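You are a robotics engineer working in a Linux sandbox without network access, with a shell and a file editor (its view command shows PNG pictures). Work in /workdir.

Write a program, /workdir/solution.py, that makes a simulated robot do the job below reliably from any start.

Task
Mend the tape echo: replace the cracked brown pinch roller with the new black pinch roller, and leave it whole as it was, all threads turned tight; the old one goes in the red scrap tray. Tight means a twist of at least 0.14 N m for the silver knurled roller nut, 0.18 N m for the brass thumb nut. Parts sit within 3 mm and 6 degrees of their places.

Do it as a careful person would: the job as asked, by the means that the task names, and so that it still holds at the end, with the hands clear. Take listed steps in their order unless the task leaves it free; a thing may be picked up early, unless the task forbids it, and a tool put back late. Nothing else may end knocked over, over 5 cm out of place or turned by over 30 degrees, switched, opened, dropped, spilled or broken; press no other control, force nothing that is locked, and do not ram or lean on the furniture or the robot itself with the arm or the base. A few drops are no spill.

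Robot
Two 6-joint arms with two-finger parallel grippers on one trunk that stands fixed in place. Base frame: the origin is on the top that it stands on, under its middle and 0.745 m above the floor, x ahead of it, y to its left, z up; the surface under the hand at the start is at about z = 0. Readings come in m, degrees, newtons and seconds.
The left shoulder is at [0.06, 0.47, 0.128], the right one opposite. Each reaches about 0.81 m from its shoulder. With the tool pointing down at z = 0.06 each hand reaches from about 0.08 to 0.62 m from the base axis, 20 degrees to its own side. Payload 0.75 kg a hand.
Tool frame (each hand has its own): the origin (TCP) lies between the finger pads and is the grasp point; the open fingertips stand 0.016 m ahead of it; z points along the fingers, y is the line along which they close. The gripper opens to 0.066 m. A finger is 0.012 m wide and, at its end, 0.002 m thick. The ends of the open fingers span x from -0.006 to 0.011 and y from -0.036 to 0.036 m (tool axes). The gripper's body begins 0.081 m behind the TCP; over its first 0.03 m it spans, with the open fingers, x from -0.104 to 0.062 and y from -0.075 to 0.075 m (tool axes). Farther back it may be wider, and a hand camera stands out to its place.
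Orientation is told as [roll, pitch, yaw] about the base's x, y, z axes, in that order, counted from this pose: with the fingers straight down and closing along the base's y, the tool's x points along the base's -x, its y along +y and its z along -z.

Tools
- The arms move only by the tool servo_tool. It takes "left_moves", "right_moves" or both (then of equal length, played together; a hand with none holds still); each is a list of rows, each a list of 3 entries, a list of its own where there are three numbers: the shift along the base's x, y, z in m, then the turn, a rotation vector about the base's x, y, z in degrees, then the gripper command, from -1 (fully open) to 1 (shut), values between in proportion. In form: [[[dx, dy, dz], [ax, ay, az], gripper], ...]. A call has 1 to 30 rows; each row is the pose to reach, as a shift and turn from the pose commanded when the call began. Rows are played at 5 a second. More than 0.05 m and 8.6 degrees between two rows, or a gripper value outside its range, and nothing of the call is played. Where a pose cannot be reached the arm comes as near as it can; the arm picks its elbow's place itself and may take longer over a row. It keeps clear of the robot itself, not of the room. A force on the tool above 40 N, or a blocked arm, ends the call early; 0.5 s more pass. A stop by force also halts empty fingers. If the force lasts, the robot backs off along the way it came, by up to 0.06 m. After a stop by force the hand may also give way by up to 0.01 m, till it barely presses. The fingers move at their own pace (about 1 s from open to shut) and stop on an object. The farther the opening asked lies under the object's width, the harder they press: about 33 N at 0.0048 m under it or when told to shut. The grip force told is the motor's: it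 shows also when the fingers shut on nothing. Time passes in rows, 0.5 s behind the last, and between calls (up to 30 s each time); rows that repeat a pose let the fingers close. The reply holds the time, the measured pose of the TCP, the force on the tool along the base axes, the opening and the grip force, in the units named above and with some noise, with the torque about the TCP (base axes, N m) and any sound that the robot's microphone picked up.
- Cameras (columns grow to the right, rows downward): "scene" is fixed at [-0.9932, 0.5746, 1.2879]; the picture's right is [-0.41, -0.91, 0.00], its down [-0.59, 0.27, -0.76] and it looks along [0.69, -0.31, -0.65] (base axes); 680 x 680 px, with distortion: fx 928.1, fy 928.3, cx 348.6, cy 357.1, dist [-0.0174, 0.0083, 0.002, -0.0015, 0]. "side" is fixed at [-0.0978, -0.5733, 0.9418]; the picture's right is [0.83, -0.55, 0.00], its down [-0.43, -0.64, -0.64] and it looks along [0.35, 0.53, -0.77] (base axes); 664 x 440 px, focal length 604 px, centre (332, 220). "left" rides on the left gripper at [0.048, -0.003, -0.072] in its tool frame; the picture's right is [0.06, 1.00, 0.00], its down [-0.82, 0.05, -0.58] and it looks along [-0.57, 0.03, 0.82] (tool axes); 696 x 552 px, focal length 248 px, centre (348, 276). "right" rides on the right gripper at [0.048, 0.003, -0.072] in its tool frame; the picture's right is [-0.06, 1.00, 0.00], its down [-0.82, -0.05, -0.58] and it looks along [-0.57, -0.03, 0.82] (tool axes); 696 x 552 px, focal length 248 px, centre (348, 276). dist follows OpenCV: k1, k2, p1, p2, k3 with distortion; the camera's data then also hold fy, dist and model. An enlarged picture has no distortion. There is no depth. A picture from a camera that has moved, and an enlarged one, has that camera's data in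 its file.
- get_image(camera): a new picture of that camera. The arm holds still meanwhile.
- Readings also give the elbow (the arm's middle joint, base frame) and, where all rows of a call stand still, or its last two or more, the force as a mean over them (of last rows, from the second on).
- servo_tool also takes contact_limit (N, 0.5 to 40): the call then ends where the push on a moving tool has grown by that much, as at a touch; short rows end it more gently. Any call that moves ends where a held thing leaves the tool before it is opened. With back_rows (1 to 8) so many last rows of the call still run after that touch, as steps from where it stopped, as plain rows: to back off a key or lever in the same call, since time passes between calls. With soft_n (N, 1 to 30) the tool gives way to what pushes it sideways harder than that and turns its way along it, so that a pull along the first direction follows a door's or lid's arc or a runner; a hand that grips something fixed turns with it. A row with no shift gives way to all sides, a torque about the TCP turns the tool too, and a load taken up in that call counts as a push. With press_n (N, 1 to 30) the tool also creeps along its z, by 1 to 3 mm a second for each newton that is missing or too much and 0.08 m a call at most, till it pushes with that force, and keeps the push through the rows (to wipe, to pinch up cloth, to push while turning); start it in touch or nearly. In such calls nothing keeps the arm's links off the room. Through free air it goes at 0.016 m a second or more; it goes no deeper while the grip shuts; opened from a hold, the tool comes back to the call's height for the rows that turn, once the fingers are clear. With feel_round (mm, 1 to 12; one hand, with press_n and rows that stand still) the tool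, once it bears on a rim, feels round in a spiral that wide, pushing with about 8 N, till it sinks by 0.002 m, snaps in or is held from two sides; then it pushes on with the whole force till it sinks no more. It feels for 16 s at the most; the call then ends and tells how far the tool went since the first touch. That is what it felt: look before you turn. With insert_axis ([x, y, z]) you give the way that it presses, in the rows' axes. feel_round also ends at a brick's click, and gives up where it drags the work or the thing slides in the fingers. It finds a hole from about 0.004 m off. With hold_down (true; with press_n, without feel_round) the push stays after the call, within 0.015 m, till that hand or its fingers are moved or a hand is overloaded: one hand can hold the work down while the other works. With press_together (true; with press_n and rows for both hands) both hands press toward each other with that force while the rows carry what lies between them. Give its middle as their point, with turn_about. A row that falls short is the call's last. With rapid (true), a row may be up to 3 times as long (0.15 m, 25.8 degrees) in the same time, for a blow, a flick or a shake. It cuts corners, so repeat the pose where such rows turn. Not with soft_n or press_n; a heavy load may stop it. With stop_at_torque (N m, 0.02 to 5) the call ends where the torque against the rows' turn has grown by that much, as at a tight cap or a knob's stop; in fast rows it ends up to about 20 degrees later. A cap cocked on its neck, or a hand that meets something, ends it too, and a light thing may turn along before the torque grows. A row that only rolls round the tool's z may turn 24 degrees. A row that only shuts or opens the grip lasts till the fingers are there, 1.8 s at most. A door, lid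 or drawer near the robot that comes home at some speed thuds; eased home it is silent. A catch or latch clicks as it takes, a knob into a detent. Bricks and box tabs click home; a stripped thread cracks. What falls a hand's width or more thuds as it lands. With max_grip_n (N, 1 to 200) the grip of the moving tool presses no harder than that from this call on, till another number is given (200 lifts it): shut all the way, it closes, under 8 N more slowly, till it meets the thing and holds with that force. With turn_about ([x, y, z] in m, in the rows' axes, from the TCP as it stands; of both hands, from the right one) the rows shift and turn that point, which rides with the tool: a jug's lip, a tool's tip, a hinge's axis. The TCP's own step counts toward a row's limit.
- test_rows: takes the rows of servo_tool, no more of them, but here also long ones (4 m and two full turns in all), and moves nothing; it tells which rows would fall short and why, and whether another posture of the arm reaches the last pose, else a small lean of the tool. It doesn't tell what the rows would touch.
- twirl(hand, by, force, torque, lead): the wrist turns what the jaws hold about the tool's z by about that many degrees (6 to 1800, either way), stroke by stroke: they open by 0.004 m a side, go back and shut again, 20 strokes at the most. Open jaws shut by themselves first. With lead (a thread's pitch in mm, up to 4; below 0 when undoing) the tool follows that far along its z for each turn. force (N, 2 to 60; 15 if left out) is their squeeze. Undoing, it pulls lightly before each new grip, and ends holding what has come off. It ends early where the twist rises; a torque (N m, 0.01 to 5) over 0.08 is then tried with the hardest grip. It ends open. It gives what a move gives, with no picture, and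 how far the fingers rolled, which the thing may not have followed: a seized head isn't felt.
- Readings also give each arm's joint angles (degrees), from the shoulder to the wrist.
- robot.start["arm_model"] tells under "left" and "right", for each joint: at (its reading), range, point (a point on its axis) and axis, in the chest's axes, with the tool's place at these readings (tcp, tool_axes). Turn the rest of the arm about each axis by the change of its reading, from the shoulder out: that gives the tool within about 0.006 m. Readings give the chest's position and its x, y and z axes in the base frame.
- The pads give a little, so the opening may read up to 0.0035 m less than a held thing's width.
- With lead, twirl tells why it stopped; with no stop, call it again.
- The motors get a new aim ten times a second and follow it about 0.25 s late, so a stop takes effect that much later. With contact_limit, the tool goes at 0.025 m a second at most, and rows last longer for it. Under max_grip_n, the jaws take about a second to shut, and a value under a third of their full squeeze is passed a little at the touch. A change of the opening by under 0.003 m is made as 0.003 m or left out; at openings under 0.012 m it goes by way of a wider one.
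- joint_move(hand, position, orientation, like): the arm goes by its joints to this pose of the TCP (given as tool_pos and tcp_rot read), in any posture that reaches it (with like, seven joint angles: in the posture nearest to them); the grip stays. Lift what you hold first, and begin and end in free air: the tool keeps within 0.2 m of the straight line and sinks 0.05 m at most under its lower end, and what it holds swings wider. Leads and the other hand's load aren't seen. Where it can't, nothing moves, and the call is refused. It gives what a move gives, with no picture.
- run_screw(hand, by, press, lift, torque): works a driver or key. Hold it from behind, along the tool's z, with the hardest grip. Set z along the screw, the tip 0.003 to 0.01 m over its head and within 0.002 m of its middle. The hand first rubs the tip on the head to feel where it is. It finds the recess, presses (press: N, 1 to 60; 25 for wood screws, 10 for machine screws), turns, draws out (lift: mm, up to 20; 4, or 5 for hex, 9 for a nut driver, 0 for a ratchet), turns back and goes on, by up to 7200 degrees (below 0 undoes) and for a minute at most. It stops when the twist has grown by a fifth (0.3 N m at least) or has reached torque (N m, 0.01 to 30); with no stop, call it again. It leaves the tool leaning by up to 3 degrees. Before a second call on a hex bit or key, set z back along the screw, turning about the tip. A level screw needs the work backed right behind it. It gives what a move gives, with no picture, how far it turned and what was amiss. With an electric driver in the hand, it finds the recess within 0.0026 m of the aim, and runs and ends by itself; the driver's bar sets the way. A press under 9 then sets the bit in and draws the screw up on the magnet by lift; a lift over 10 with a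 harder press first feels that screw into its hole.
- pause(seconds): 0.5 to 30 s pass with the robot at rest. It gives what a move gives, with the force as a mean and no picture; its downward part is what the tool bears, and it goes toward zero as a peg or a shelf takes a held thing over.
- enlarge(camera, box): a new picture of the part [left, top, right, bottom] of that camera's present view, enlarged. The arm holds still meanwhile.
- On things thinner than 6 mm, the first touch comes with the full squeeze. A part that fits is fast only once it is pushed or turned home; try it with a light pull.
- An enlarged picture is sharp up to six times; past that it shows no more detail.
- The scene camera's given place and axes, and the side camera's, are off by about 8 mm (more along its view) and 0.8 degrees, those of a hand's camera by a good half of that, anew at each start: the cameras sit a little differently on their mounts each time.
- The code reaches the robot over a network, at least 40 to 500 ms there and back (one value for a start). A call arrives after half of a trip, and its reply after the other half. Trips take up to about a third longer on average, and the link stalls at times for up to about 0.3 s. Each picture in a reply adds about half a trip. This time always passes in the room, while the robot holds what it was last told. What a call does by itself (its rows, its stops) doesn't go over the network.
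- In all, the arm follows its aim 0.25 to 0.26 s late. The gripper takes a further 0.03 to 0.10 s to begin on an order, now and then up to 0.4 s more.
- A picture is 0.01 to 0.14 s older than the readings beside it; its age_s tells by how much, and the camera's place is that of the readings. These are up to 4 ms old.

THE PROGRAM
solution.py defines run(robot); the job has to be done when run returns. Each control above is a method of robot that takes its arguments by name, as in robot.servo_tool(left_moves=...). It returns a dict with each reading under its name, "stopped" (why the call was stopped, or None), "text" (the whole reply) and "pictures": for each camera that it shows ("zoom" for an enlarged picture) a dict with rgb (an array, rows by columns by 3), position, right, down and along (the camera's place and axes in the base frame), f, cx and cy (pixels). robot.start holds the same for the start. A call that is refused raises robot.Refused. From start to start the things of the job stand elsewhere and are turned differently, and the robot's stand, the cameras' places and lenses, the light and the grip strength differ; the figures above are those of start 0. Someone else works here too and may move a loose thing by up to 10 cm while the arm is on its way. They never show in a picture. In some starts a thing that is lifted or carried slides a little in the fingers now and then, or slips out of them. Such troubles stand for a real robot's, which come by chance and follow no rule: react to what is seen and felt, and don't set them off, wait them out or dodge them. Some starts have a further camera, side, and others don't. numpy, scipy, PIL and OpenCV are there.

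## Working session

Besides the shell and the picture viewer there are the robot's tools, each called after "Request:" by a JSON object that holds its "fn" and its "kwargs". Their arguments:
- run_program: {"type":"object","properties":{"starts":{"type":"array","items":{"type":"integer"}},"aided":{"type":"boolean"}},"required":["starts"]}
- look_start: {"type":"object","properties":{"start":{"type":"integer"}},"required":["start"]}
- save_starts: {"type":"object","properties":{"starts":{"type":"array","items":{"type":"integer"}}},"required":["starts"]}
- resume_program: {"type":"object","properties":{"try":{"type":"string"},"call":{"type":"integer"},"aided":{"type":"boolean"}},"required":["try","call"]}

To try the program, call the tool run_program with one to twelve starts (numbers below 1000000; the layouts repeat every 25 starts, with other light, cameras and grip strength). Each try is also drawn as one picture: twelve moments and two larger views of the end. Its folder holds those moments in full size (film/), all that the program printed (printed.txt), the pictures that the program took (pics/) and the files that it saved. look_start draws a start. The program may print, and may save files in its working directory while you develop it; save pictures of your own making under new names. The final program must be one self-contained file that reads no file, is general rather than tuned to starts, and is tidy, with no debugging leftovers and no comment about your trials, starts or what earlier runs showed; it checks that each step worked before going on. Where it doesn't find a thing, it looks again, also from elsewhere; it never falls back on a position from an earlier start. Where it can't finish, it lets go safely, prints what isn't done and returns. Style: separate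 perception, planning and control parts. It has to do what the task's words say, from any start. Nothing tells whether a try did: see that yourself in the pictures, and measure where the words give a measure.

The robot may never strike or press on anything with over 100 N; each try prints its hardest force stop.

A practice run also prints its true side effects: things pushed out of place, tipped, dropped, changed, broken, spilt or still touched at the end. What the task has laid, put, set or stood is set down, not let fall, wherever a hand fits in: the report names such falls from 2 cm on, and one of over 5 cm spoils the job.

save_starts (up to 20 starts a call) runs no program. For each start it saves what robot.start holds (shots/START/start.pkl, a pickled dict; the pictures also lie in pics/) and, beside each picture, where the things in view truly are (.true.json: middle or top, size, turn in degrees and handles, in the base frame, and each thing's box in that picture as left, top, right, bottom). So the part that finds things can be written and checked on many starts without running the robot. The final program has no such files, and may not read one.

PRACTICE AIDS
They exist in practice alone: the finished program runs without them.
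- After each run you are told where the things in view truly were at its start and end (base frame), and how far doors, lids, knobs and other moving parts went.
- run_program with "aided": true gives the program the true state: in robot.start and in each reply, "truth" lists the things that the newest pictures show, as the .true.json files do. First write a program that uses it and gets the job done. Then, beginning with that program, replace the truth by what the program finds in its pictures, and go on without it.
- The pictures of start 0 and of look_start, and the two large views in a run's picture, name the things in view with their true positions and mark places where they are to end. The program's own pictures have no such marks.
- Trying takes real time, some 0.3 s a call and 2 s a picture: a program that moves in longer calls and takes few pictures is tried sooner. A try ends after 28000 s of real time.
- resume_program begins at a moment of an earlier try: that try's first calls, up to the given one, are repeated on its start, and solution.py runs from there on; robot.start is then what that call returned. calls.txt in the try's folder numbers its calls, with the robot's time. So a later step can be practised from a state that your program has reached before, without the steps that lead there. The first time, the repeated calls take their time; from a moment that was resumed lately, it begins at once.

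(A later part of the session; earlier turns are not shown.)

Request:
{"fn": "run_program", "kwargs": {"starts": [0,3,4,9,14,18], "aided": true}}

```text
start 0: the program ran to its end; ended at 48 s after 38 calls; force stops 0; side effects: none; picture: runs/013_start0/film.png
truly, at the start (base frame, m): tape echo deck middle [0.181, -0.021, 0.069], turned -105.0 degrees; new black pinch roller middle [0.212, -0.237, 0.017], turned 105.0 degrees; green deck lid middle [0.205, -0.027, 0.109], turned -105.0 degrees; brass thumb nut middle [0.224, 0.047, 0.13], turned -105.0 degrees; brass thumb nut middle [0.185, -0.1, 0.131], turned -105.0 degrees; echo scrap top [0.178, 0.313, 0.004], turned -78.0 degrees; tape echo leaflet middle [0.473, -0.26, 0.133], turned -72.0 degrees; red scrap tray middle [0.178, 0.313, 0.015], turned -78.0 degrees; spare part board middle [0.172, -0.24, 0.009], turned -81.0 degrees
truly, at the end (base frame, m): tape echo deck middle [0.181, -0.021, 0.069], turned -105.0 degrees; new black pinch roller middle [0.212, -0.237, 0.017], turned 105.0 degrees; green deck lid middle [0.205, -0.027, 0.109], turned -105.0 degrees; brass thumb nut middle [0.224, 0.047, 0.13], turned -105.0 degrees; brass thumb nut middle [0.185, -0.1, 0.131], turned -105.0 degrees; echo scrap top [0.178, 0.313, 0.004], turned -78.0 degrees; tape echo leaflet middle [0.473, -0.26, 0.133], turned -72.0 degrees; red scrap tray middle [0.178, 0.313, 0.015], turned -78.0 degrees; spare part board middle [0.172, -0.24, 0.009], turned -81.0 degrees
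truly, parts that move: red floor lamp switch turns from -7 (shut) to 7 (open) degrees: 7 at the start, 7 to 7 on the way, 7 at the end

start 3: the program ran to its end; ended at 48 s after 38 calls; force stops 0; side effects: none; picture: runs/013_start3/film.png
truly, at the start (base frame, m): tape echo deck middle [0.26, -0.183, 0.069], turned -112.0 degrees; new black pinch roller middle [0.196, -0.452, 0.014], turned 72.0 degrees; green deck lid middle [0.282, -0.192, 0.109], turned -112.0 degrees; brass thumb nut middle [0.311, -0.121, 0.13], turned -112.0 degrees; brass thumb nut middle [0.254, -0.263, 0.131], turned -112.0 degrees; echo scrap top [0.216, 0.141, 0.004], turned -75.0 degrees; tape echo leaflet middle [0.574, -0.387, 0.133], turned -102.0 degrees; yellow tour t-shirt middle [0.357, 0.486, 0.031], its own corners (two of the hem, then the upper outer ends) [[0.368, 0.454, 0.009], [0.375, 0.48, 0.001], [0.443, 0.544, 0.001], [0.257, 0.458, 0.002]], the middle of its top edge [0.34, 0.529, 0.002], 21% lying open; spare part board middle [0.242, -0.405, 0.009], turned -85.0 degrees
truly, at the end (base frame, m): tape echo deck middle [0.26, -0.183, 0.069], turned -112.0 degrees; new black pinch roller middle [0.196, -0.452, 0.014], turned 72.0 degrees; green deck lid middle [0.282, -0.192, 0.109], turned -112.0 degrees; brass thumb nut middle [0.311, -0.121, 0.13], turned -112.0 degrees; brass thumb nut middle [0.254, -0.263, 0.131], turned -112.0 degrees; echo scrap top [0.216, 0.141, 0.004], turned -75.0 degrees; red scrap tray middle [0.216, 0.141, 0.015], turned -75.0 degrees; spare part board middle [0.242, -0.405, 0.009], turned -85.0 degrees; tape echo leaflet middle [0.574, -0.387, 0.133], turned -102.0 degrees

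start 4: the program ran to its end; ended at 43 s after 38 calls; force stops 0; side effects: none; picture: runs/013_start4/film.png
truly, at the start (base frame, m): tape echo deck middle [0.28, -0.169, 0.069], turned -55.0 degrees; new black pinch roller middle [0.196, -0.458, 0.014], turned -8.0 degrees; green deck lid middle [0.3, -0.155, 0.109], turned -55.0 degrees; brass thumb nut middle [0.256, -0.093, 0.13], turned -55.0 degrees; brass thumb nut middle [0.344, -0.217, 0.131], turned -55.0 degrees; echo scrap top [0.228, 0.145, 0.004], turned -77.0 degrees; yellow tour t-shirt middle [0.357, 0.486, 0.031], its own corners (two of the hem, then the upper outer ends) [[0.368, 0.454, 0.009], [0.375, 0.48, 0.001], [0.443, 0.544, 0.001], [0.257, 0.458, 0.002]], the middle of its top edge [0.34, 0.529, 0.002], 21% lying open; tape echo leaflet middle [0.573, -0.382, 0.133], turned -88.0 degrees; spare part board middle [0.224, -0.414, 0.009], turned -103.0 degrees
truly, at the end (base frame, m): tape echo deck middle [0.28, -0.169, 0.069], turned -55.0 degrees; new black pinch roller middle [0.196, -0.458, 0.014], turned -8.0 degrees; green deck lid middle [0.3, -0.155, 0.109], turned -55.0 degrees; brass thumb nut middle [0.256, -0.093, 0.13], turned -55.0 degrees; brass thumb nut middle [0.344, -0.217, 0.131], turned -55.0 degrees; echo scrap top [0.228, 0.145, 0.004], turned -77.0 degrees; red scrap tray middle [0.228, 0.145, 0.015], turned -77.0 degrees; spare part board middle [0.224, -0.414, 0.009], turned -103.0 degrees; tape echo leaflet middle [0.573, -0.382, 0.133], turned -88.0 degrees

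start 9: the program ran to its end; ended at 56 s after 38 calls; force stops 0; side effects: none; picture: runs/013_start9/film.png
truly, at the start (base frame, m): tape echo deck middle [0.208, -0.075, 0.069], turned -74.0 degrees; new black pinch roller middle [0.217, -0.332, 0.017], turned -130.0 degrees; green deck lid middle [0.231, -0.069, 0.109], turned -74.0 degrees; brass thumb nut middle [0.209, 0.004, 0.13], turned -74.0 degrees; brass thumb nut middle [0.252, -0.141, 0.131], turned -74.0 degrees; echo scrap top [0.151, 0.233, 0.004], turned -106.0 degrees; tape echo leaflet middle [0.469, -0.303, 0.133], turned -83.0 degrees; red scrap tray middle [0.151, 0.233, 0.015], turned -106.0 degrees; spare part board middle [0.189, -0.308, 0.009], turned -73.0 degrees
truly, at the end (base frame, m): tape echo deck middle [0.208, -0.075, 0.069], turned -74.0 degrees; new black pinch roller middle [0.217, -0.332, 0.017], turned -130.0 degrees; green deck lid middle [0.231, -0.069, 0.109], turned -74.0 degrees; brass thumb nut middle [0.209, 0.004, 0.13], turned -74.0 degrees; brass thumb nut middle [0.252, -0.141, 0.131], turned -74.0 degrees; echo scrap top [0.151, 0.233, 0.004], turned -106.0 degrees; red scrap tray middle [0.151, 0.233, 0.015], turned -106.0 degrees; tape echo leaflet middle [0.469, -0.303, 0.133], turned -83.0 degrees; spare part board middle [0.189, -0.308, 0.009], turned -73.0 degrees
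truly, parts that move: red floor lamp switch turns from -7 (shut) to 7 (open) degrees: 7 at the start, 7 to 7 on the way, 7 at the end

start 14: the program ran to its end; ended at 43 s after 38 calls; force stops 0; side effects: none; picture: runs/013_start14/film.png
truly, at the start (base frame, m): tape echo deck middle [0.304, -0.167, 0.069], turned -75.0 degrees; new black pinch roller middle [0.21, -0.42, 0.017], turned 159.0 degrees; green deck lid middle [0.327, -0.161, 0.109], turned -75.0 degrees; brass thumb nut middle [0.308, -0.088, 0.13], turned -75.0 degrees; brass thumb nut middle [0.346, -0.235, 0.131], turned -75.0 degrees; echo scrap top [0.267, 0.158, 0.004], turned -109.0 degrees; yellow tour t-shirt middle [0.356, 0.486, 0.031], its own corners (two of the hem, then the upper outer ends) [[0.368, 0.454, 0.009], [0.375, 0.48, 0.001], [0.443, 0.544, 0.001], [0.257, 0.459, 0.002]], the middle of its top edge [0.34, 0.53, 0.002], 21% lying open; spare part board middle [0.246, -0.414, 0.009], turned -99.0 degrees; tape echo leaflet middle [0.592, -0.346, 0.133], turned -89.0 degrees; red scrap tray middle [0.267, 0.158, 0.015], turned -109.0 degrees
truly, at the end (base frame, m): tape echo deck middle [0.304, -0.167, 0.069], turned -75.0 degrees; new black pinch roller middle [0.21, -0.42, 0.017], turned 159.0 degrees; green deck lid middle [0.327, -0.161, 0.109], turned -75.0 degrees; brass thumb nut middle [0.308, -0.088, 0.13], turned -75.0 degrees; brass thumb nut middle [0.346, -0.235, 0.131], turned -75.0 degrees; echo scrap top [0.267, 0.158, 0.004], turned -109.0 degrees; red scrap tray middle [0.267, 0.158, 0.015], turned -109.0 degrees; spare part board middle [0.246, -0.414, 0.009], turned -99.0 degrees; tape echo leaflet middle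 [0.592, -0.346, 0.133], turned -89.0 degrees

start 18: the program ran to its end; ended at 45 s after 38 calls; force stops 0; side effects: none; picture: runs/013_start18/film.png
truly, at the start (base frame, m): tape echo deck middle [0.189, -0.179, 0.069], turned -65.0 degrees; new black pinch roller middle [0.19, -0.421, 0.017], turned -145.0 degrees; green deck lid middle [0.211, -0.169, 0.109], turned -65.0 degrees; brass thumb nut middle [0.178, -0.1, 0.13], turned -65.0 degrees; brass thumb nut middle [0.243, -0.238, 0.131], turned -65.0 degrees; echo scrap top [0.205, 0.122, 0.004], turned -109.0 degrees; yellow tour t-shirt middle [0.357, 0.486, 0.031], its own corners (two of the hem, then the upper outer ends) [[0.368, 0.454, 0.009], [0.375, 0.48, 0.001], [0.443, 0.544, 0.001], [0.257, 0.458, 0.002]], the middle of its top edge [0.34, 0.529, 0.002], 21% lying open; spare part board middle [0.231, -0.403, 0.009], turned -88.0 degrees; tape echo leaflet middle [0.553, -0.421, 0.133], turned -101.0 degrees
truly, at the end (base frame, m): tape echo deck middle [0.189, -0.179, 0.069], turned -65.0 degrees; new black pinch roller middle [0.19, -0.421, 0.017], turned -145.0 degrees; green deck lid middle [0.211, -0.169, 0.109], turned -65.0 degrees; brass thumb nut middle [0.178, -0.1, 0.13], turned -65.0 degrees; brass thumb nut middle [0.243, -0.238, 0.131], turned -65.0 degrees; echo scrap top [0.205, 0.122, 0.004], turned -109.0 degrees; red scrap tray middle [0.205, 0.122, 0.015], turned -109.0 degrees; spare part board middle [0.231, -0.403, 0.009], turned -88.0 degrees; tape echo leaflet middle [0.553, -0.421, 0.133], turned -101.0 degrees
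```

```bash
cd /workdir && ls src runs && wc -l src/* && cat build.sh
```

```text
runs:
002_start6
003_start0
003_start10
003_start6
004_start6
005_start6
006_start6
007_start0
007_start6
008_start6
009_start6
010_start6
011_start6
012_start6
013_start0
013_start14
013_start18
013_start3
013_start4
013_start9

src:
a_head.py
b_edges.py
c_models.py
dev.py
e_hand.py
x1.py
x2.py
x3.py
   76 src/a_head.py
  190 src/b_edges.py
   84 src/c_models.py
   29 src/dev.py
  246 src/e_hand.py
   56 src/x1.py
   22 src/x2.py
   22 src/x3.py
  725 total
#!/bin/bash
cd /workdir/src; cat a_head.py b_edges.py c_models.py e_hand.py dev.py "$@" > ../solution.py
```

```bash
cd /workdir && cat src/a_head.py src/b_edges.py
```

```text
"""Mend the tape echo: swap its pinch roller and close it up again."""
import re

import cv2
import numpy as np
from scipy.optimize import least_squares
from scipy.spatial.transform import Rotation

# ======================================================================
# Geometry
# ======================================================================

FINGERS_DOWN = np.diag([-1.0, 1.0, -1.0])


def pose(position=(0, 0, 0), rotation=None):
    matrix = np.eye(4)
    matrix[:3, 3] = position
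    if rotation is not None:
        matrix[:3, :3] = rotation
    return matrix


def turn(rotvec):
    return Rotation.from_rotvec(rotvec).as_matrix()


def rotvec(matrix):
    return Rotation.from_matrix(matrix[:3, :3]).as_rotvec()


def flat_pose(position, yaw):
    return pose(position, turn([0, 0, yaw]))


def down_pose(position, yaw, pitch=0.0):
    """A tool pose with the fingers down; a pitch swings them back under the camera."""
    return pose(position, turn([0, 0, yaw]) @ turn([0, pitch, 0]) @ FINGERS_DOWN)


def yaw_of(matrix):
    return np.arctan2(-matrix[0, 1], matrix[1, 1])


def inv(matrix):
    return np.linalg.inv(matrix)


def carry(matrix, points):
    return np.asarray(points, float) @ matrix[:3, :3].T + matrix[:3, 3]


def twist(goal, now):
    """The shift and the rotation vector that take one pose to another."""
    return np.r_[goal[:3, 3] - now[:3, 3], rotvec(goal[:3, :3] @ now[:3, :3].T)]


def twisted(matrix, step):
    return pose(matrix[:3, 3] + step[:3], turn(step[3:]) @ matrix[:3, :3])


def raised(matrix, height):
    return pose(matrix[:3, 3] + [0, 0, height], matrix[:3, :3])


def at_height(matrix, height):
    return raised(matrix, height - matrix[2, 3])


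def norm(vector):
    return float(np.linalg.norm(vector))


def wrap(angle):
    return (angle + np.pi) % (2 * np.pi) - np.pi


# ======================================================================
# Perception: fitting edge models to pictures
# ======================================================================

def line(start, end, step=0.004, trim=0.003):
    """Samples along a straight edge, as rows of point and tangent."""
    start, end = np.array(start, float), np.array(end, float)
    length = norm(end - start)
    tangent = (end - start) / length
    along = np.linspace(trim, length - trim, max(2, int(length / step)))
    return np.hstack([start + along[:, None] * tangent, np.tile(tangent, (len(along), 1))])


def outline(x0, x1, y0, y1, z, step=0.004, trim=0.003):
    corners = [(x0, y0, z), (x1, y0, z), (x1, y1, z), (x0, y1, z)]
    return np.vstack([line(corners[i - 1], corners[i], step, trim) for i in range(4)])


def ring(centre, radius, count=32):
    angle = np.arange(count) * 2 * np.pi / count
    radial = np.stack([np.cos(angle), np.sin(angle), 0 * angle], 1)
    return np.hstack([centre + radius * radial, np.cross([0, 0, 1.0], radial)])


def blocked(points, eye, boxes):
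    """Which points have one of the boxes between them and the eye."""
    ray = eye - points
    ray = np.where(abs(ray) < 1e-9, 1e-9, ray)
    hidden = np.zeros(len(points), bool)
    for low, high in boxes:
        a, b = (np.array(low) - points) / ray, (np.array(high) - points) / ray
        enter, leave = np.minimum(a, b).max(1), np.maximum(a, b).min(1)
        hidden |= (enter < leave) & (leave > 0.004) & (enter < 1)
    return hidden


class Picture:
    """A picture, its camera, and a mask of the pixels that show the room."""

    def __init__(self, data):
        self.rgb = np.asarray(data["rgb"])
        self.image = cv2.GaussianBlur(self.rgb.astype(np.float32), (0, 0), 0.7)
        self.f = float(data["f"])
        self.centre = np.array([data["cx"], data["cy"]]) - 0.5
        self.distortion = np.array(data.get("dist", np.zeros(5)), float)
        u, _, v = np.linalg.svd(np.array([data["right"], data["down"], data["along"]]).T)
        self.told = pose(data["position"], u @ v)
        self.camera = self.told
        self.clear = np.zeros(self.rgb.shape[:2], np.uint8)
        self.clear[4:-4, 4:-4] = 1

    def pixels(self, seen):
        """Pixels of points given in the camera's frame."""
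        flat = seen[..., :2] / np.maximum(seen[..., 2:], 1e-3)
        if self.distortion.any():
            k1, k2, p1, p2, k3 = self.distortion
            x, y = flat[..., 0], flat[..., 1]
            r2 = np.minimum(x * x + y * y, 1.0)
            gain = 1 + r2 * (k1 + r2 * (k2 + r2 * k3))
            flat = np.stack([x * gain + 2 * p1 * x * y + p2 * (r2 + 2 * x * x),
                             y * gain + 2 * p2 * x * y + p1 * (r2 + 2 * y * y)], -1)
        return flat * self.f + self.centre

    def project(self, points):
        return self.pixels(carry(inv(self.camera), points))

    def on_plane(self, pixel, height):
        ray = self.camera[:3, :3] @ np.r_[(np.asarray(pixel) - self.centre) / self.f, 1]
        return self.camera[:3, 3] + ray * (height - self.camera[2, 3]) / ray[2]

    def shows(self, pixels):
        index = np.round(pixels).astype(int)
        rows, columns = self.clear.shape
        return self.clear[index[..., 1].clip(0, rows - 1), index[..., 0].clip(0, columns - 1)] > 0

    def cover(self, points, margin=4):
        """Masks the convex hull of points given in the camera's frame."""
        hull = cv2.convexHull(self.pixels(points).clip(-5000, 5000).astype(np.int32))
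        cv2.fillConvexPoly(self.clear, hull, 0)
        cv2.polylines(self.clear, [hull], True, 0, 2 * margin)

    def sample(self, image, pixels):
        pixels = pixels.astype(np.float32)
        return cv2.remap(image, pixels[..., 0], pixels[..., 1], cv2.INTER_LINEAR)

    def edge_field(self, blur):
        """Edge strength by direction (doubled angle), evened out between strong and faint edges."""
        image = cv2.GaussianBlur(self.image, (0, 0), 0.7)
        gx, gy = cv2.Sobel(image, -1, 1, 0) / 8, cv2.Sobel(image, -1, 0, 1) / 8
        xx, xy, yy = (gx * gx).sum(2), (gx * gy).sum(2), (gy * gy).sum(2)
        weight = self.clear / (xx + yy + 9)
        return cv2.GaussianBlur(np.dstack([(xx - yy) * weight, 2 * xy * weight]), (0, 0), blur) * blur

    def edges_near(self, pixels, normals, reach):
        """The offset along each normal to the best edge within reach, and that edge's contrast."""
        steps = np.arange(-reach - 1, reach + 1.01, 0.5)
        sideways = normals[:, ::-1] * [-1, 1]
        profile = sum(self.sample(self.image, (pixels + k * sideways)[:, None] + steps[:, None] * normals[:, None])
                      for k in (-1.2, 0, 1.2)) / 3
        slope = np.linalg.norm(profile[:, 2:] - profile[:, :-2], axis=2)
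        before, here, after, steps = slope[:, :-2], slope[:, 1:-1], slope[:, 2:], steps[2:-2]
        merit = ((here > before) & (here >= after)) * np.sqrt(here) * np.exp(-0.5 * (steps / reach) ** 2)
        best = (np.arange(len(pixels)), merit.argmax(1))
        bend = np.minimum(before[best] - 2 * here[best] + after[best], -1e-6)
        fraction = np.clip(0.5 * (before[best] - after[best]) / bend, -1, 1)
        return steps[best[1]] + 0.5 * fraction, np.where(merit[best] > 0, here[best], 0)


class Fit:
    """Fits a model's pose in the camera's frame to the edges of a picture.

    model(eye) gives the edge samples that can be seen from a point of the model's frame.
    spread is the uncertainty of the guess: shifts along and turns about the model's axes,
    the turns taken about the pivot.
    """

    def __init__(self, picture, model, guess, spread, pivot=(0, 0, 0)):
        self.picture, self.model, self.guess = picture, model, guess
        self.spread, self.pivot = np.array(spread, float), np.array(pivot, float)
        self.state = np.zeros(6)
        self.matched, self.share, self.covariance = 0, 0.0, np.diag(self.spread ** 2)

    @property
    def pose(self):
        rotation = turn(self.state[3:])
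        return self.guess @ pose(self.pivot + self.state[:3] - rotation @ self.pivot, rotation)

    def _pixels(self, points, states):
        rotations = Rotation.from_rotvec(states[:, 3:]).as_matrix()
        moved = (points - self.pivot) @ rotations.transpose(0, 2, 1) + self.pivot + states[:, None, :3]
        return self.picture.pixels(carry(self.guess, moved))

    def _samples(self):
        placed = self.pose
        edges = self.model(inv(placed)[:3, 3])
        seen = carry(placed, edges[:, :3])
        pixels = self.picture.pixels(seen)
        tangents = self.picture.pixels(carry(placed, edges[:, :3] + 1e-4 * edges[:, 3:])) - pixels
        tangents /= np.linalg.norm(tangents, axis=1)[:, None] + 1e-12
        keep = (seen[:, 2] > 0.02) & self.picture.shows(pixels)
        return edges[keep, :3], pixels[keep], tangents[keep, ::-1] * [1, -1]

    def search(self, blurs=(4, 4, 3, 3, 2, 2, 1.4, 1.4, 1, 1), crowd=600):
        """Looks for the best pose all over the spread, by evolving a crowd of poses."""
        points, _, normals = self._samples()
        if len(points) < 8:
            return self
        facing = np.stack([normals[:, 0] ** 2 - normals[:, 1] ** 2, 2 * normals[:, 0] * normals[:, 1]], 1)
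        random = np.random.default_rng(0)
        states = random.normal(size=(4 * crowd, 6)) * self.spread
        fields = {blur: self.picture.edge_field(blur) for blur in set(blurs)}
        for blur in blurs:
            merit = (self.picture.sample(fields[blur], self._pixels(points, states)) * facing).sum(2)
            merit = merit.clip(0).mean(1) - 0.003 * ((states / self.spread) ** 2).sum(1)
            best = states[np.argsort(-merit)[:crowd // 8]]
            a, b, c = best[random.integers(len(best), size=(3, crowd))]
            states = np.vstack([best, a + 0.5 * (b - c) + 0.02 * self.spread * random.normal(size=(crowd, 6))])
        self.state = best[0]
        return self

    def refine(self, reaches=(4, 3, 2)):
        """Snaps the model onto the nearest edges and counts the samples that found one."""
        prior = np.diag(self.spread ** -2.0)
        for reach in reaches:
            points, pixels, normals = self._samples()
            expected = len(points)
            if expected < 8:
                self.matched, self.share = 0, 0.0
                return self
            offsets, contrast = self.picture.edges_near(pixels, normals, reach)
            keep = contrast > 2.5
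            points, normals, found = points[keep], normals[keep], (pixels + offsets[:, None] * normals)[keep]
            for step in range(6):
                probes = self.state + np.vstack([np.zeros(6), 1e-6 * np.eye(6)])
                misses = ((self._pixels(points, probes) - found) * normals).sum(2)
                miss, slope = misses[0], (misses[1:] - misses[0]).T / 1e-6
                weight = (1 + (miss / max(0.7, 0.6 * reach * 0.7 ** step)) ** 2) ** -2 * 2
                information = slope.T @ (slope * weight[:, None]) + prior
                self.state = self.state - np.linalg.solve(information, slope.T @ (weight * miss) + prior @ self.state)
        self.matched = int((abs(miss) < 1.0).sum())
        self.share = self.matched / expected
        self.covariance = inv(information)
        return self

    @property
    def doubt(self):
        """How uncertain the pivot's place is after the fit."""
        return float(np.sqrt(np.trace(self.covariance[:3, :3])))
```

```bash
cd /workdir && cat src/c_models.py src/e_hand.py
```

```text
# ======================================================================
# Perception: what the things look like
# ======================================================================

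FINGERTIP = 0.016          # the fingers' ends, ahead of the TCP
FULL_OPENING = 0.066


def finger_edges(opening):
    """The silhouette of both fingers as their hand's camera sees it, in the tool's frame."""
    one = np.vstack([line((0.0091, 0.00015, 0.0159), (-0.0007, 0.00015, 0.0159), 0.0011, 0.002),
                     line((-0.0007, 0.00015, 0.0159), (-0.0136, 0.0037, -0.020), 0.0018, 0.002),
                     line((0.0091, 0.0024, 0.0159), (0.0148, 0.0141, -0.012), 0.0015, 0.002)])
    one[:, 1] += opening / 2
    return np.vstack([one, one * [1, -1, 1, 1, -1, 1]])


def finger_hulls(opening):
    """Convex bodies in the tool's frame that hide what the fingers and their carriages hide."""
    blade = np.array([(0.0091, 0, 0.016), (0.0091, 0.0024, 0.016), (-0.0007, 0, 0.016), (-0.0007, 0.0024, 0.016),
                      (0.0195, 0.024, -0.035), (0.0195, 0.001, -0.035), (-0.0215, 0.0045, -0.042),
                      (-0.0215, 0.03, -0.042)])
    carriage = np.array([(x, y, z) for x, z in ((0.022, -0.036), (0.024, -0.056), (-0.06, -0.05), (-0.06, -0.075))
                         for y in (0.002, 0.12)])
    return [(part + [0, opening / 2, 0]) * [1, side, 1] for part in (blade, carriage) for side in (1, -1)]


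def solid(half_x, half_y, bottom, top):
    return (0.0005 - half_x, 0.0005 - half_y, bottom), (half_x - 0.0005, half_y - 0.0005, top - 0.0005)


def post(place, radius, bottom, top):
    return (place[0] - radius, place[1] - radius, bottom), (place[0] + radius, place[1] + radius, top)


def rectangle(half_x, half_y, z, step=0.004):
    return outline(-half_x, half_x, -half_y, half_y, z, step)


# The deck's frame lies on the table under the middle of the lid, x pointing away from the knobs.
DECK = (-0.1094, 0.061, -0.1357, 0.1357)
DECK_TOP = 0.070
LID = (0.0502, 0.0938)
LID_TOP = 0.125
COVER = (0.024, 0.0502)
COVER_TOP = 0.116
STUDS = ((0.0, 0.076), (0.0, -0.076))
SPINDLE = (0.0, -0.024)


def deck_model(lid=True, nuts=(0, 1), cover=True):
    edges = [outline(*DECK, DECK_TOP - 0.0025)]
    boxes = []
    if lid:
        edges.append(rectangle(*LID, LID_TOP))
        boxes += [solid(*LID, DECK_TOP, LID_TOP), solid(0.008, 0.028, LID_TOP, 0.148)]
    else:
        edges += [rectangle(0.0528, 0.0962, DECK_TOP), rectangle(0.0273, 0.0534, DECK_TOP)]
        if cover:
            edges.append(rectangle(*COVER, COVER_TOP))
            boxes.append(solid(*COVER, DECK_TOP, COVER_TOP))
        else:
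            edges.append(rectangle(0.0244, 0.0507, DECK_TOP))
            boxes.append(post(SPINDLE, 0.015, DECK_TOP, 0.1))
    for i in nuts:
        edges.append(ring((*STUDS[i], 0.136), 0.0137, 20))
        boxes.append(post(STUDS[i], 0.014, LID_TOP, 0.1355))
    edges = np.vstack(edges)
    return lambda eye: edges[~blocked(edges[:, :3], eye, boxes)]


class Disc:
    """A round part with a bore. Its frame lies in the middle of its lower face."""

    def __init__(self, name, radius, height, rings):
        self.name, self.radius, self.height, self.rings = name, radius, height, rings
        self.top = np.vstack([ring((0, 0, height), radius, 48)] + [ring((0, 0, height), r, 24) for r in rings])
        self.foot = ring((0, 0, 0), radius, 48)

    def model(self, eye):
        outward = self.foot[:, :3] / self.radius
        sight = eye - self.foot[:, :3]
        return np.vstack([self.top, self.foot[(outward * sight).sum(1) > 0.15 * np.linalg.norm(sight, axis=1)]])

# ======================================================================
# Control: one arm, its true pose and its motions
# ======================================================================

ROW_TURN = np.radians(6)
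ROLL_RANGE = np.radians(170)


class Kinematics:
    """The arm's six turning joints, from the model that the robot tells."""

    JOINTS = [0, 1, 3, 4, 5, 6]

    def __init__(self, start, side):
        model = start["arm_model"][side]
        chest = pose(start["chest position"], np.array(start["chest axes"]).T)
        axes = np.array(model["axis"])[self.JOINTS] @ chest[:3, :3].T
        self.axes = axes / np.linalg.norm(axes, axis=1)[:, None]
        self.points = carry(chest, np.array(model["point"])[self.JOINTS])
        self.rest = np.radians(model["at"])[self.JOINTS]
        self.limits = np.radians(model["range"])[self.JOINTS]
        self.limits[5] = -np.inf, np.inf
        self.tool = chest @ pose(model["tcp"], Rotation.from_matrix(np.array(model["tool_axes"]).T).as_matrix())
        self.shoulder = self.points[1]

    def forward(self, joints):
        """The tool's pose and the Jacobian."""
        chain, points, axes = np.eye(4), [], []
        for point, axis, rotation in zip(self.points, self.axes, turn(self.axes * (joints - self.rest)[:, None])):
            points.append(carry(chain, point))
            axes.append(chain[:3, :3] @ axis)
            chain = chain @ pose(point - rotation @ point, rotation)
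        tool = chain @ self.tool
        return tool, np.hstack([np.cross(axes, tool[:3, 3] - np.array(points)), axes]).T

    def inverse(self, goal, joints):
        """The joint angles near the given ones that come closest to a pose."""
        for _ in range(40):
            tool, jacobian = self.forward(joints)
            step = np.linalg.solve(jacobian.T @ jacobian + 1e-5 * np.eye(6), jacobian.T @ twist(goal, tool))
            joints = np.clip(joints + step / max(1, abs(step).max() / 0.4), *self.limits.T)
            if abs(step).max() < 1e-5:
                break
        return joints


class Friction:
    """Learns, joint by joint, the command's lead at which the joint is at ease and the play around it."""

    SAG = np.radians([0, -1.0, -0.35, 0, 0, 0])
    USUAL = np.radians([0.17, 0.95, 0.48, 0.12, 0.17, 0.18])

    def __init__(self):
        self.state = np.stack([self.SAG, self.USUAL], 1)
        self.covariance = np.array([np.diag([(0.7 * play) ** 2, (0.25 * play) ** 2]) for play in self.USUAL])

    def lead(self, push=0.0):
        return self.state[:, 0] + push * np.clip(self.state[:, 1], 0.3 * self.USUAL, 2.5 * self.USUAL)

    def forget(self, share):
        self.covariance[:, 0, 0] += (share * self.USUAL) ** 2

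    def learn(self, push, lead):
        """Takes in the leads at which the joints that were pushed one way came to rest."""
        for j in np.flatnonzero(push):
            covariance, sense = self.covariance[j], np.array([1.0, push[j]])
            covariance += np.diag([(0.06 * self.USUAL[j]) ** 2, (0.03 * self.USUAL[j]) ** 2])
            gain = covariance @ sense / (sense @ covariance @ sense + (0.15 * self.USUAL[j]) ** 2)
            self.state[j] += gain * (lead[j] - sense @ self.state[j])
            covariance -= np.outer(gain, sense @ covariance)


class Hand:
    """One arm. Poses going in and out are true ones: the readings corrected by what the camera saw."""

    def __init__(self, robot, side):
        self.robot, self.side = robot, side
        self.arm = Kinematics(robot.start, side)
        self.friction = Friction()
        self.offsets = np.zeros(6)
        self.slack = np.zeros(6)
        self.command = -1.0
        self._take(robot.start)
        self.aim = self.read
        self.told_mount = inv(self.read) @ Picture(robot.start["pictures"][side]).told
        self.mount = self.told_mount

    # ---- readings

    def _take(self, reply):
        self.reply = reply
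        rotation = Rotation.from_euler("xyz", self._reading("tcp_rot"), degrees=True).as_matrix()
        self.read = pose(self._reading("tool_pos"), rotation @ FINGERS_DOWN)
        self.joints = self.arm.inverse(self.read, np.radians(self._reading("joint angles"))[self.arm.JOINTS])
        return reply

    def _reading(self, name):
        return self.reply[f"{self.side}_{name}"]

    @property
    def opening(self):
        return self._reading("gripper_width")

    @property
    def modelled(self):
        """The pose that the readings and the joints' offsets give."""
        return self.arm.forward(self.joints + self.offsets)[0]

    @property
    def pose(self):
        return twisted(self.modelled, self.slack)

    @property
    def position(self):
        return self.pose[:3, 3]

    @property
    def lead(self):
        """How far each joint's command lies ahead of the joint."""
        return self.arm.inverse(self.aim, self.joints) - self.joints

    def _joints_for(self, goal, near):
        return self.arm.inverse(twisted(goal, -self.slack), near + self.offsets) - self.offsets

    def reaches(self, goal):
        joints = self.arm.inverse(goal, self.joints)
        miss = twist(goal, self.arm.forward(joints)[0])
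        return norm(miss[:3]) < 0.001 and norm(miss[3:]) < 0.01 and joints[2] > np.radians(15)

    def miss(self, goal):
        """The distance to a goal, with height and turns counting for less than sideways shifts."""
        return norm(twist(goal, self.pose) * [1, 1, 0.6, 0.04, 0.04, 0.04])

    # ---- pictures

    def look(self, masked=True):
        picture = Picture(self.robot.get_image(camera=self.side)["pictures"][self.side])
        self.read = picture.told @ inv(self.told_mount)
        self.joints = self.arm.inverse(self.read, self.joints)
        picture.camera = self.pose @ self.mount
        if masked:
            for hull in finger_hulls(self.opening):
                picture.cover(carry(inv(self.mount), hull))
        return picture

    # ---- motions

    def play(self, steps, **options):
        """Plays rows, given as twists from the commanded pose, and keeps track of that pose."""
        rows = [[step[:3].tolist(), np.degrees(step[3:]).tolist(), self.command] for step in steps]
        before, rolled = self.read, self.joints[5]
        reply = self._take(self.robot.servo_tool(**{f"{self.side}_moves": rows}, **options))
        stop = reply["stopped"]
        if not stop:
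            self.aim = twisted(self.aim, steps[-1])
        elif "now the measured one" in stop:
            self.aim = self.read
        else:
            row = re.search(r"row (\d+)", stop)
            step = np.array(steps[min(int(row.group(1)), len(steps)) - 1 if row else -1])
            if "stop_at_torque" in options:
                step *= abs(self.joints[5] - rolled) / (norm(step[3:]) + 1e-9)
            else:
                step[2] = self.read[2, 3] - before[2, 3]
            self.aim = twisted(self.aim, step)
        if stop:
            self.friction.forget(0.5)
        return reply

    def anchor(self):
        """Makes the commanded pose known again, by commanding one outright. For free air only."""
        easy = self.arm.forward(self.joints + self.friction.lead())[0]
        angles = np.round(Rotation.from_matrix(easy[:3, :3] @ FINGERS_DOWN).as_euler("xyz", degrees=True), 1)
        position = np.round(easy[:3, 3], 4)
        self._take(self.robot.joint_move(hand=self.side, position=position.tolist(), orientation=angles.tolist(),
                                         like=self._reading("joint angles")))
        self.aim = pose(position, Rotation.from_euler("xyz", angles, degrees=True).as_matrix() @ FINGERS_DOWN)

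    def move(self, *goals, speed=0.035, **options):
        """Goes along straight legs, leading each joint through its friction."""
        path, here = [self.joints], self.pose
        for goal in goals:
            path += self._leg(here, goal, path[-1], speed)
            here = goal
        return self._follow(path, **options)

    def _leg(self, start, goal, joints, speed):
        """The joint angles along a straight leg, with the wrist rolling the way that its range allows."""
        leg, marks = twist(goal, start), [joints]
        count = int(np.ceil(max(norm(leg[:3]) / speed, norm(leg[3:]) / ROW_TURN, 1e-6)))
        for k in range(1, count + 1):
            marks.append(self._joints_for(twisted(start, leg * k / count), marks[-1]))
        marks = np.array(marks)
        detour = np.clip(wrap(marks[-1, 5]), -ROLL_RANGE, ROLL_RANGE) - marks[-1, 5]
        marks[:, 5] += np.linspace(0, detour, count + 1)
        rows = max(count, int(np.ceil((2 * np.pi - norm(leg[3:])) / ROW_TURN))) if abs(detour) > np.pi else count
        at = np.linspace(0, count, rows + 1)[1:]
        return list(np.stack([np.interp(at, np.arange(count + 1), column) for column in marks.T], 1))

    def _follow(self, path, hold=2, relax=True, **options):
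        steps = np.diff(path, axis=0)
        pushes = np.sign(steps) * (abs(steps) > np.radians(0.03))
        aims = [joints + self.friction.lead(push) for joints, push in zip(path[1:], pushes)]
        peak = aims[-1]
        aims += [peak] * hold + [path[-1] + self.friction.lead()] * relax
        for first in range(0, len(aims), 26):
            reply = self.play([twist(self.arm.forward(a)[0], self.aim) for a in aims[first:first + 26]], **options)
            if reply["stopped"]:
                return reply
        self.friction.forget(min(0.6, abs(path[-1] - path[0]).max()))
        if norm(self._reading("ft_force")) < 10:
            self.friction.learn(pushes[-1], peak - self.joints)
        return reply

    def settle(self, goal, tolerance=0.0004, tries=5):
        """Nudges the tool to the goal; the last millimetre is left to the wrist, which has little friction."""
        for _ in range(tries):
            error = twist(goal, self.pose)
            if norm(error[:3]) > 0.004 or norm(error[3:]) > np.radians(0.9):
                self.move(goal, speed=0.012)
            elif norm(error[:2]) > tolerance or abs(error[2]) > 2.5 * tolerance:
                jacobian = self.arm.forward(self.joints + self.offsets)[1]
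                rows, used = ([0, 1, 2], [1, 3, 4]) if abs(error[2]) > 2 * tolerance else ([0, 1], [3, 4])
                step = np.zeros(6)
                step[used] = np.linalg.lstsq(jacobian[np.ix_(rows, used)], error[rows], rcond=0.1)[0]
                self._follow([self.joints, self.joints + 0.85 * step])
            else:
                break
        return self.miss(goal)

    def roll(self, to, rate=23.5, wait=0, lift=0.0, **options):
        """Turns the wrist's last joint, and nothing else, to an angle in degrees."""
        by = np.radians(to) - self.joints[5] - self.lead[5]
        axis = self.aim[:3, 2] * np.sign(self.arm.forward(self.joints)[1][3:, 5] @ self.aim[:3, 2])
        count = max(1, int(np.ceil(abs(by) / np.radians(rate))))
        steps = [np.r_[0, 0, lift, axis * by] * k / count for k in range(1, count + 1)]
        return self.play([np.zeros(6)] * wait + steps, **options)

    def open_to(self, opening):
        self.command = float(np.clip(1 - 2 * opening / FULL_OPENING, -1, 1))

    def grip(self, opening, force=None):
        self.open_to(opening)
        self.play([np.zeros(6)], **({"max_grip_n": force} if force else {}))
        return self.opening
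```

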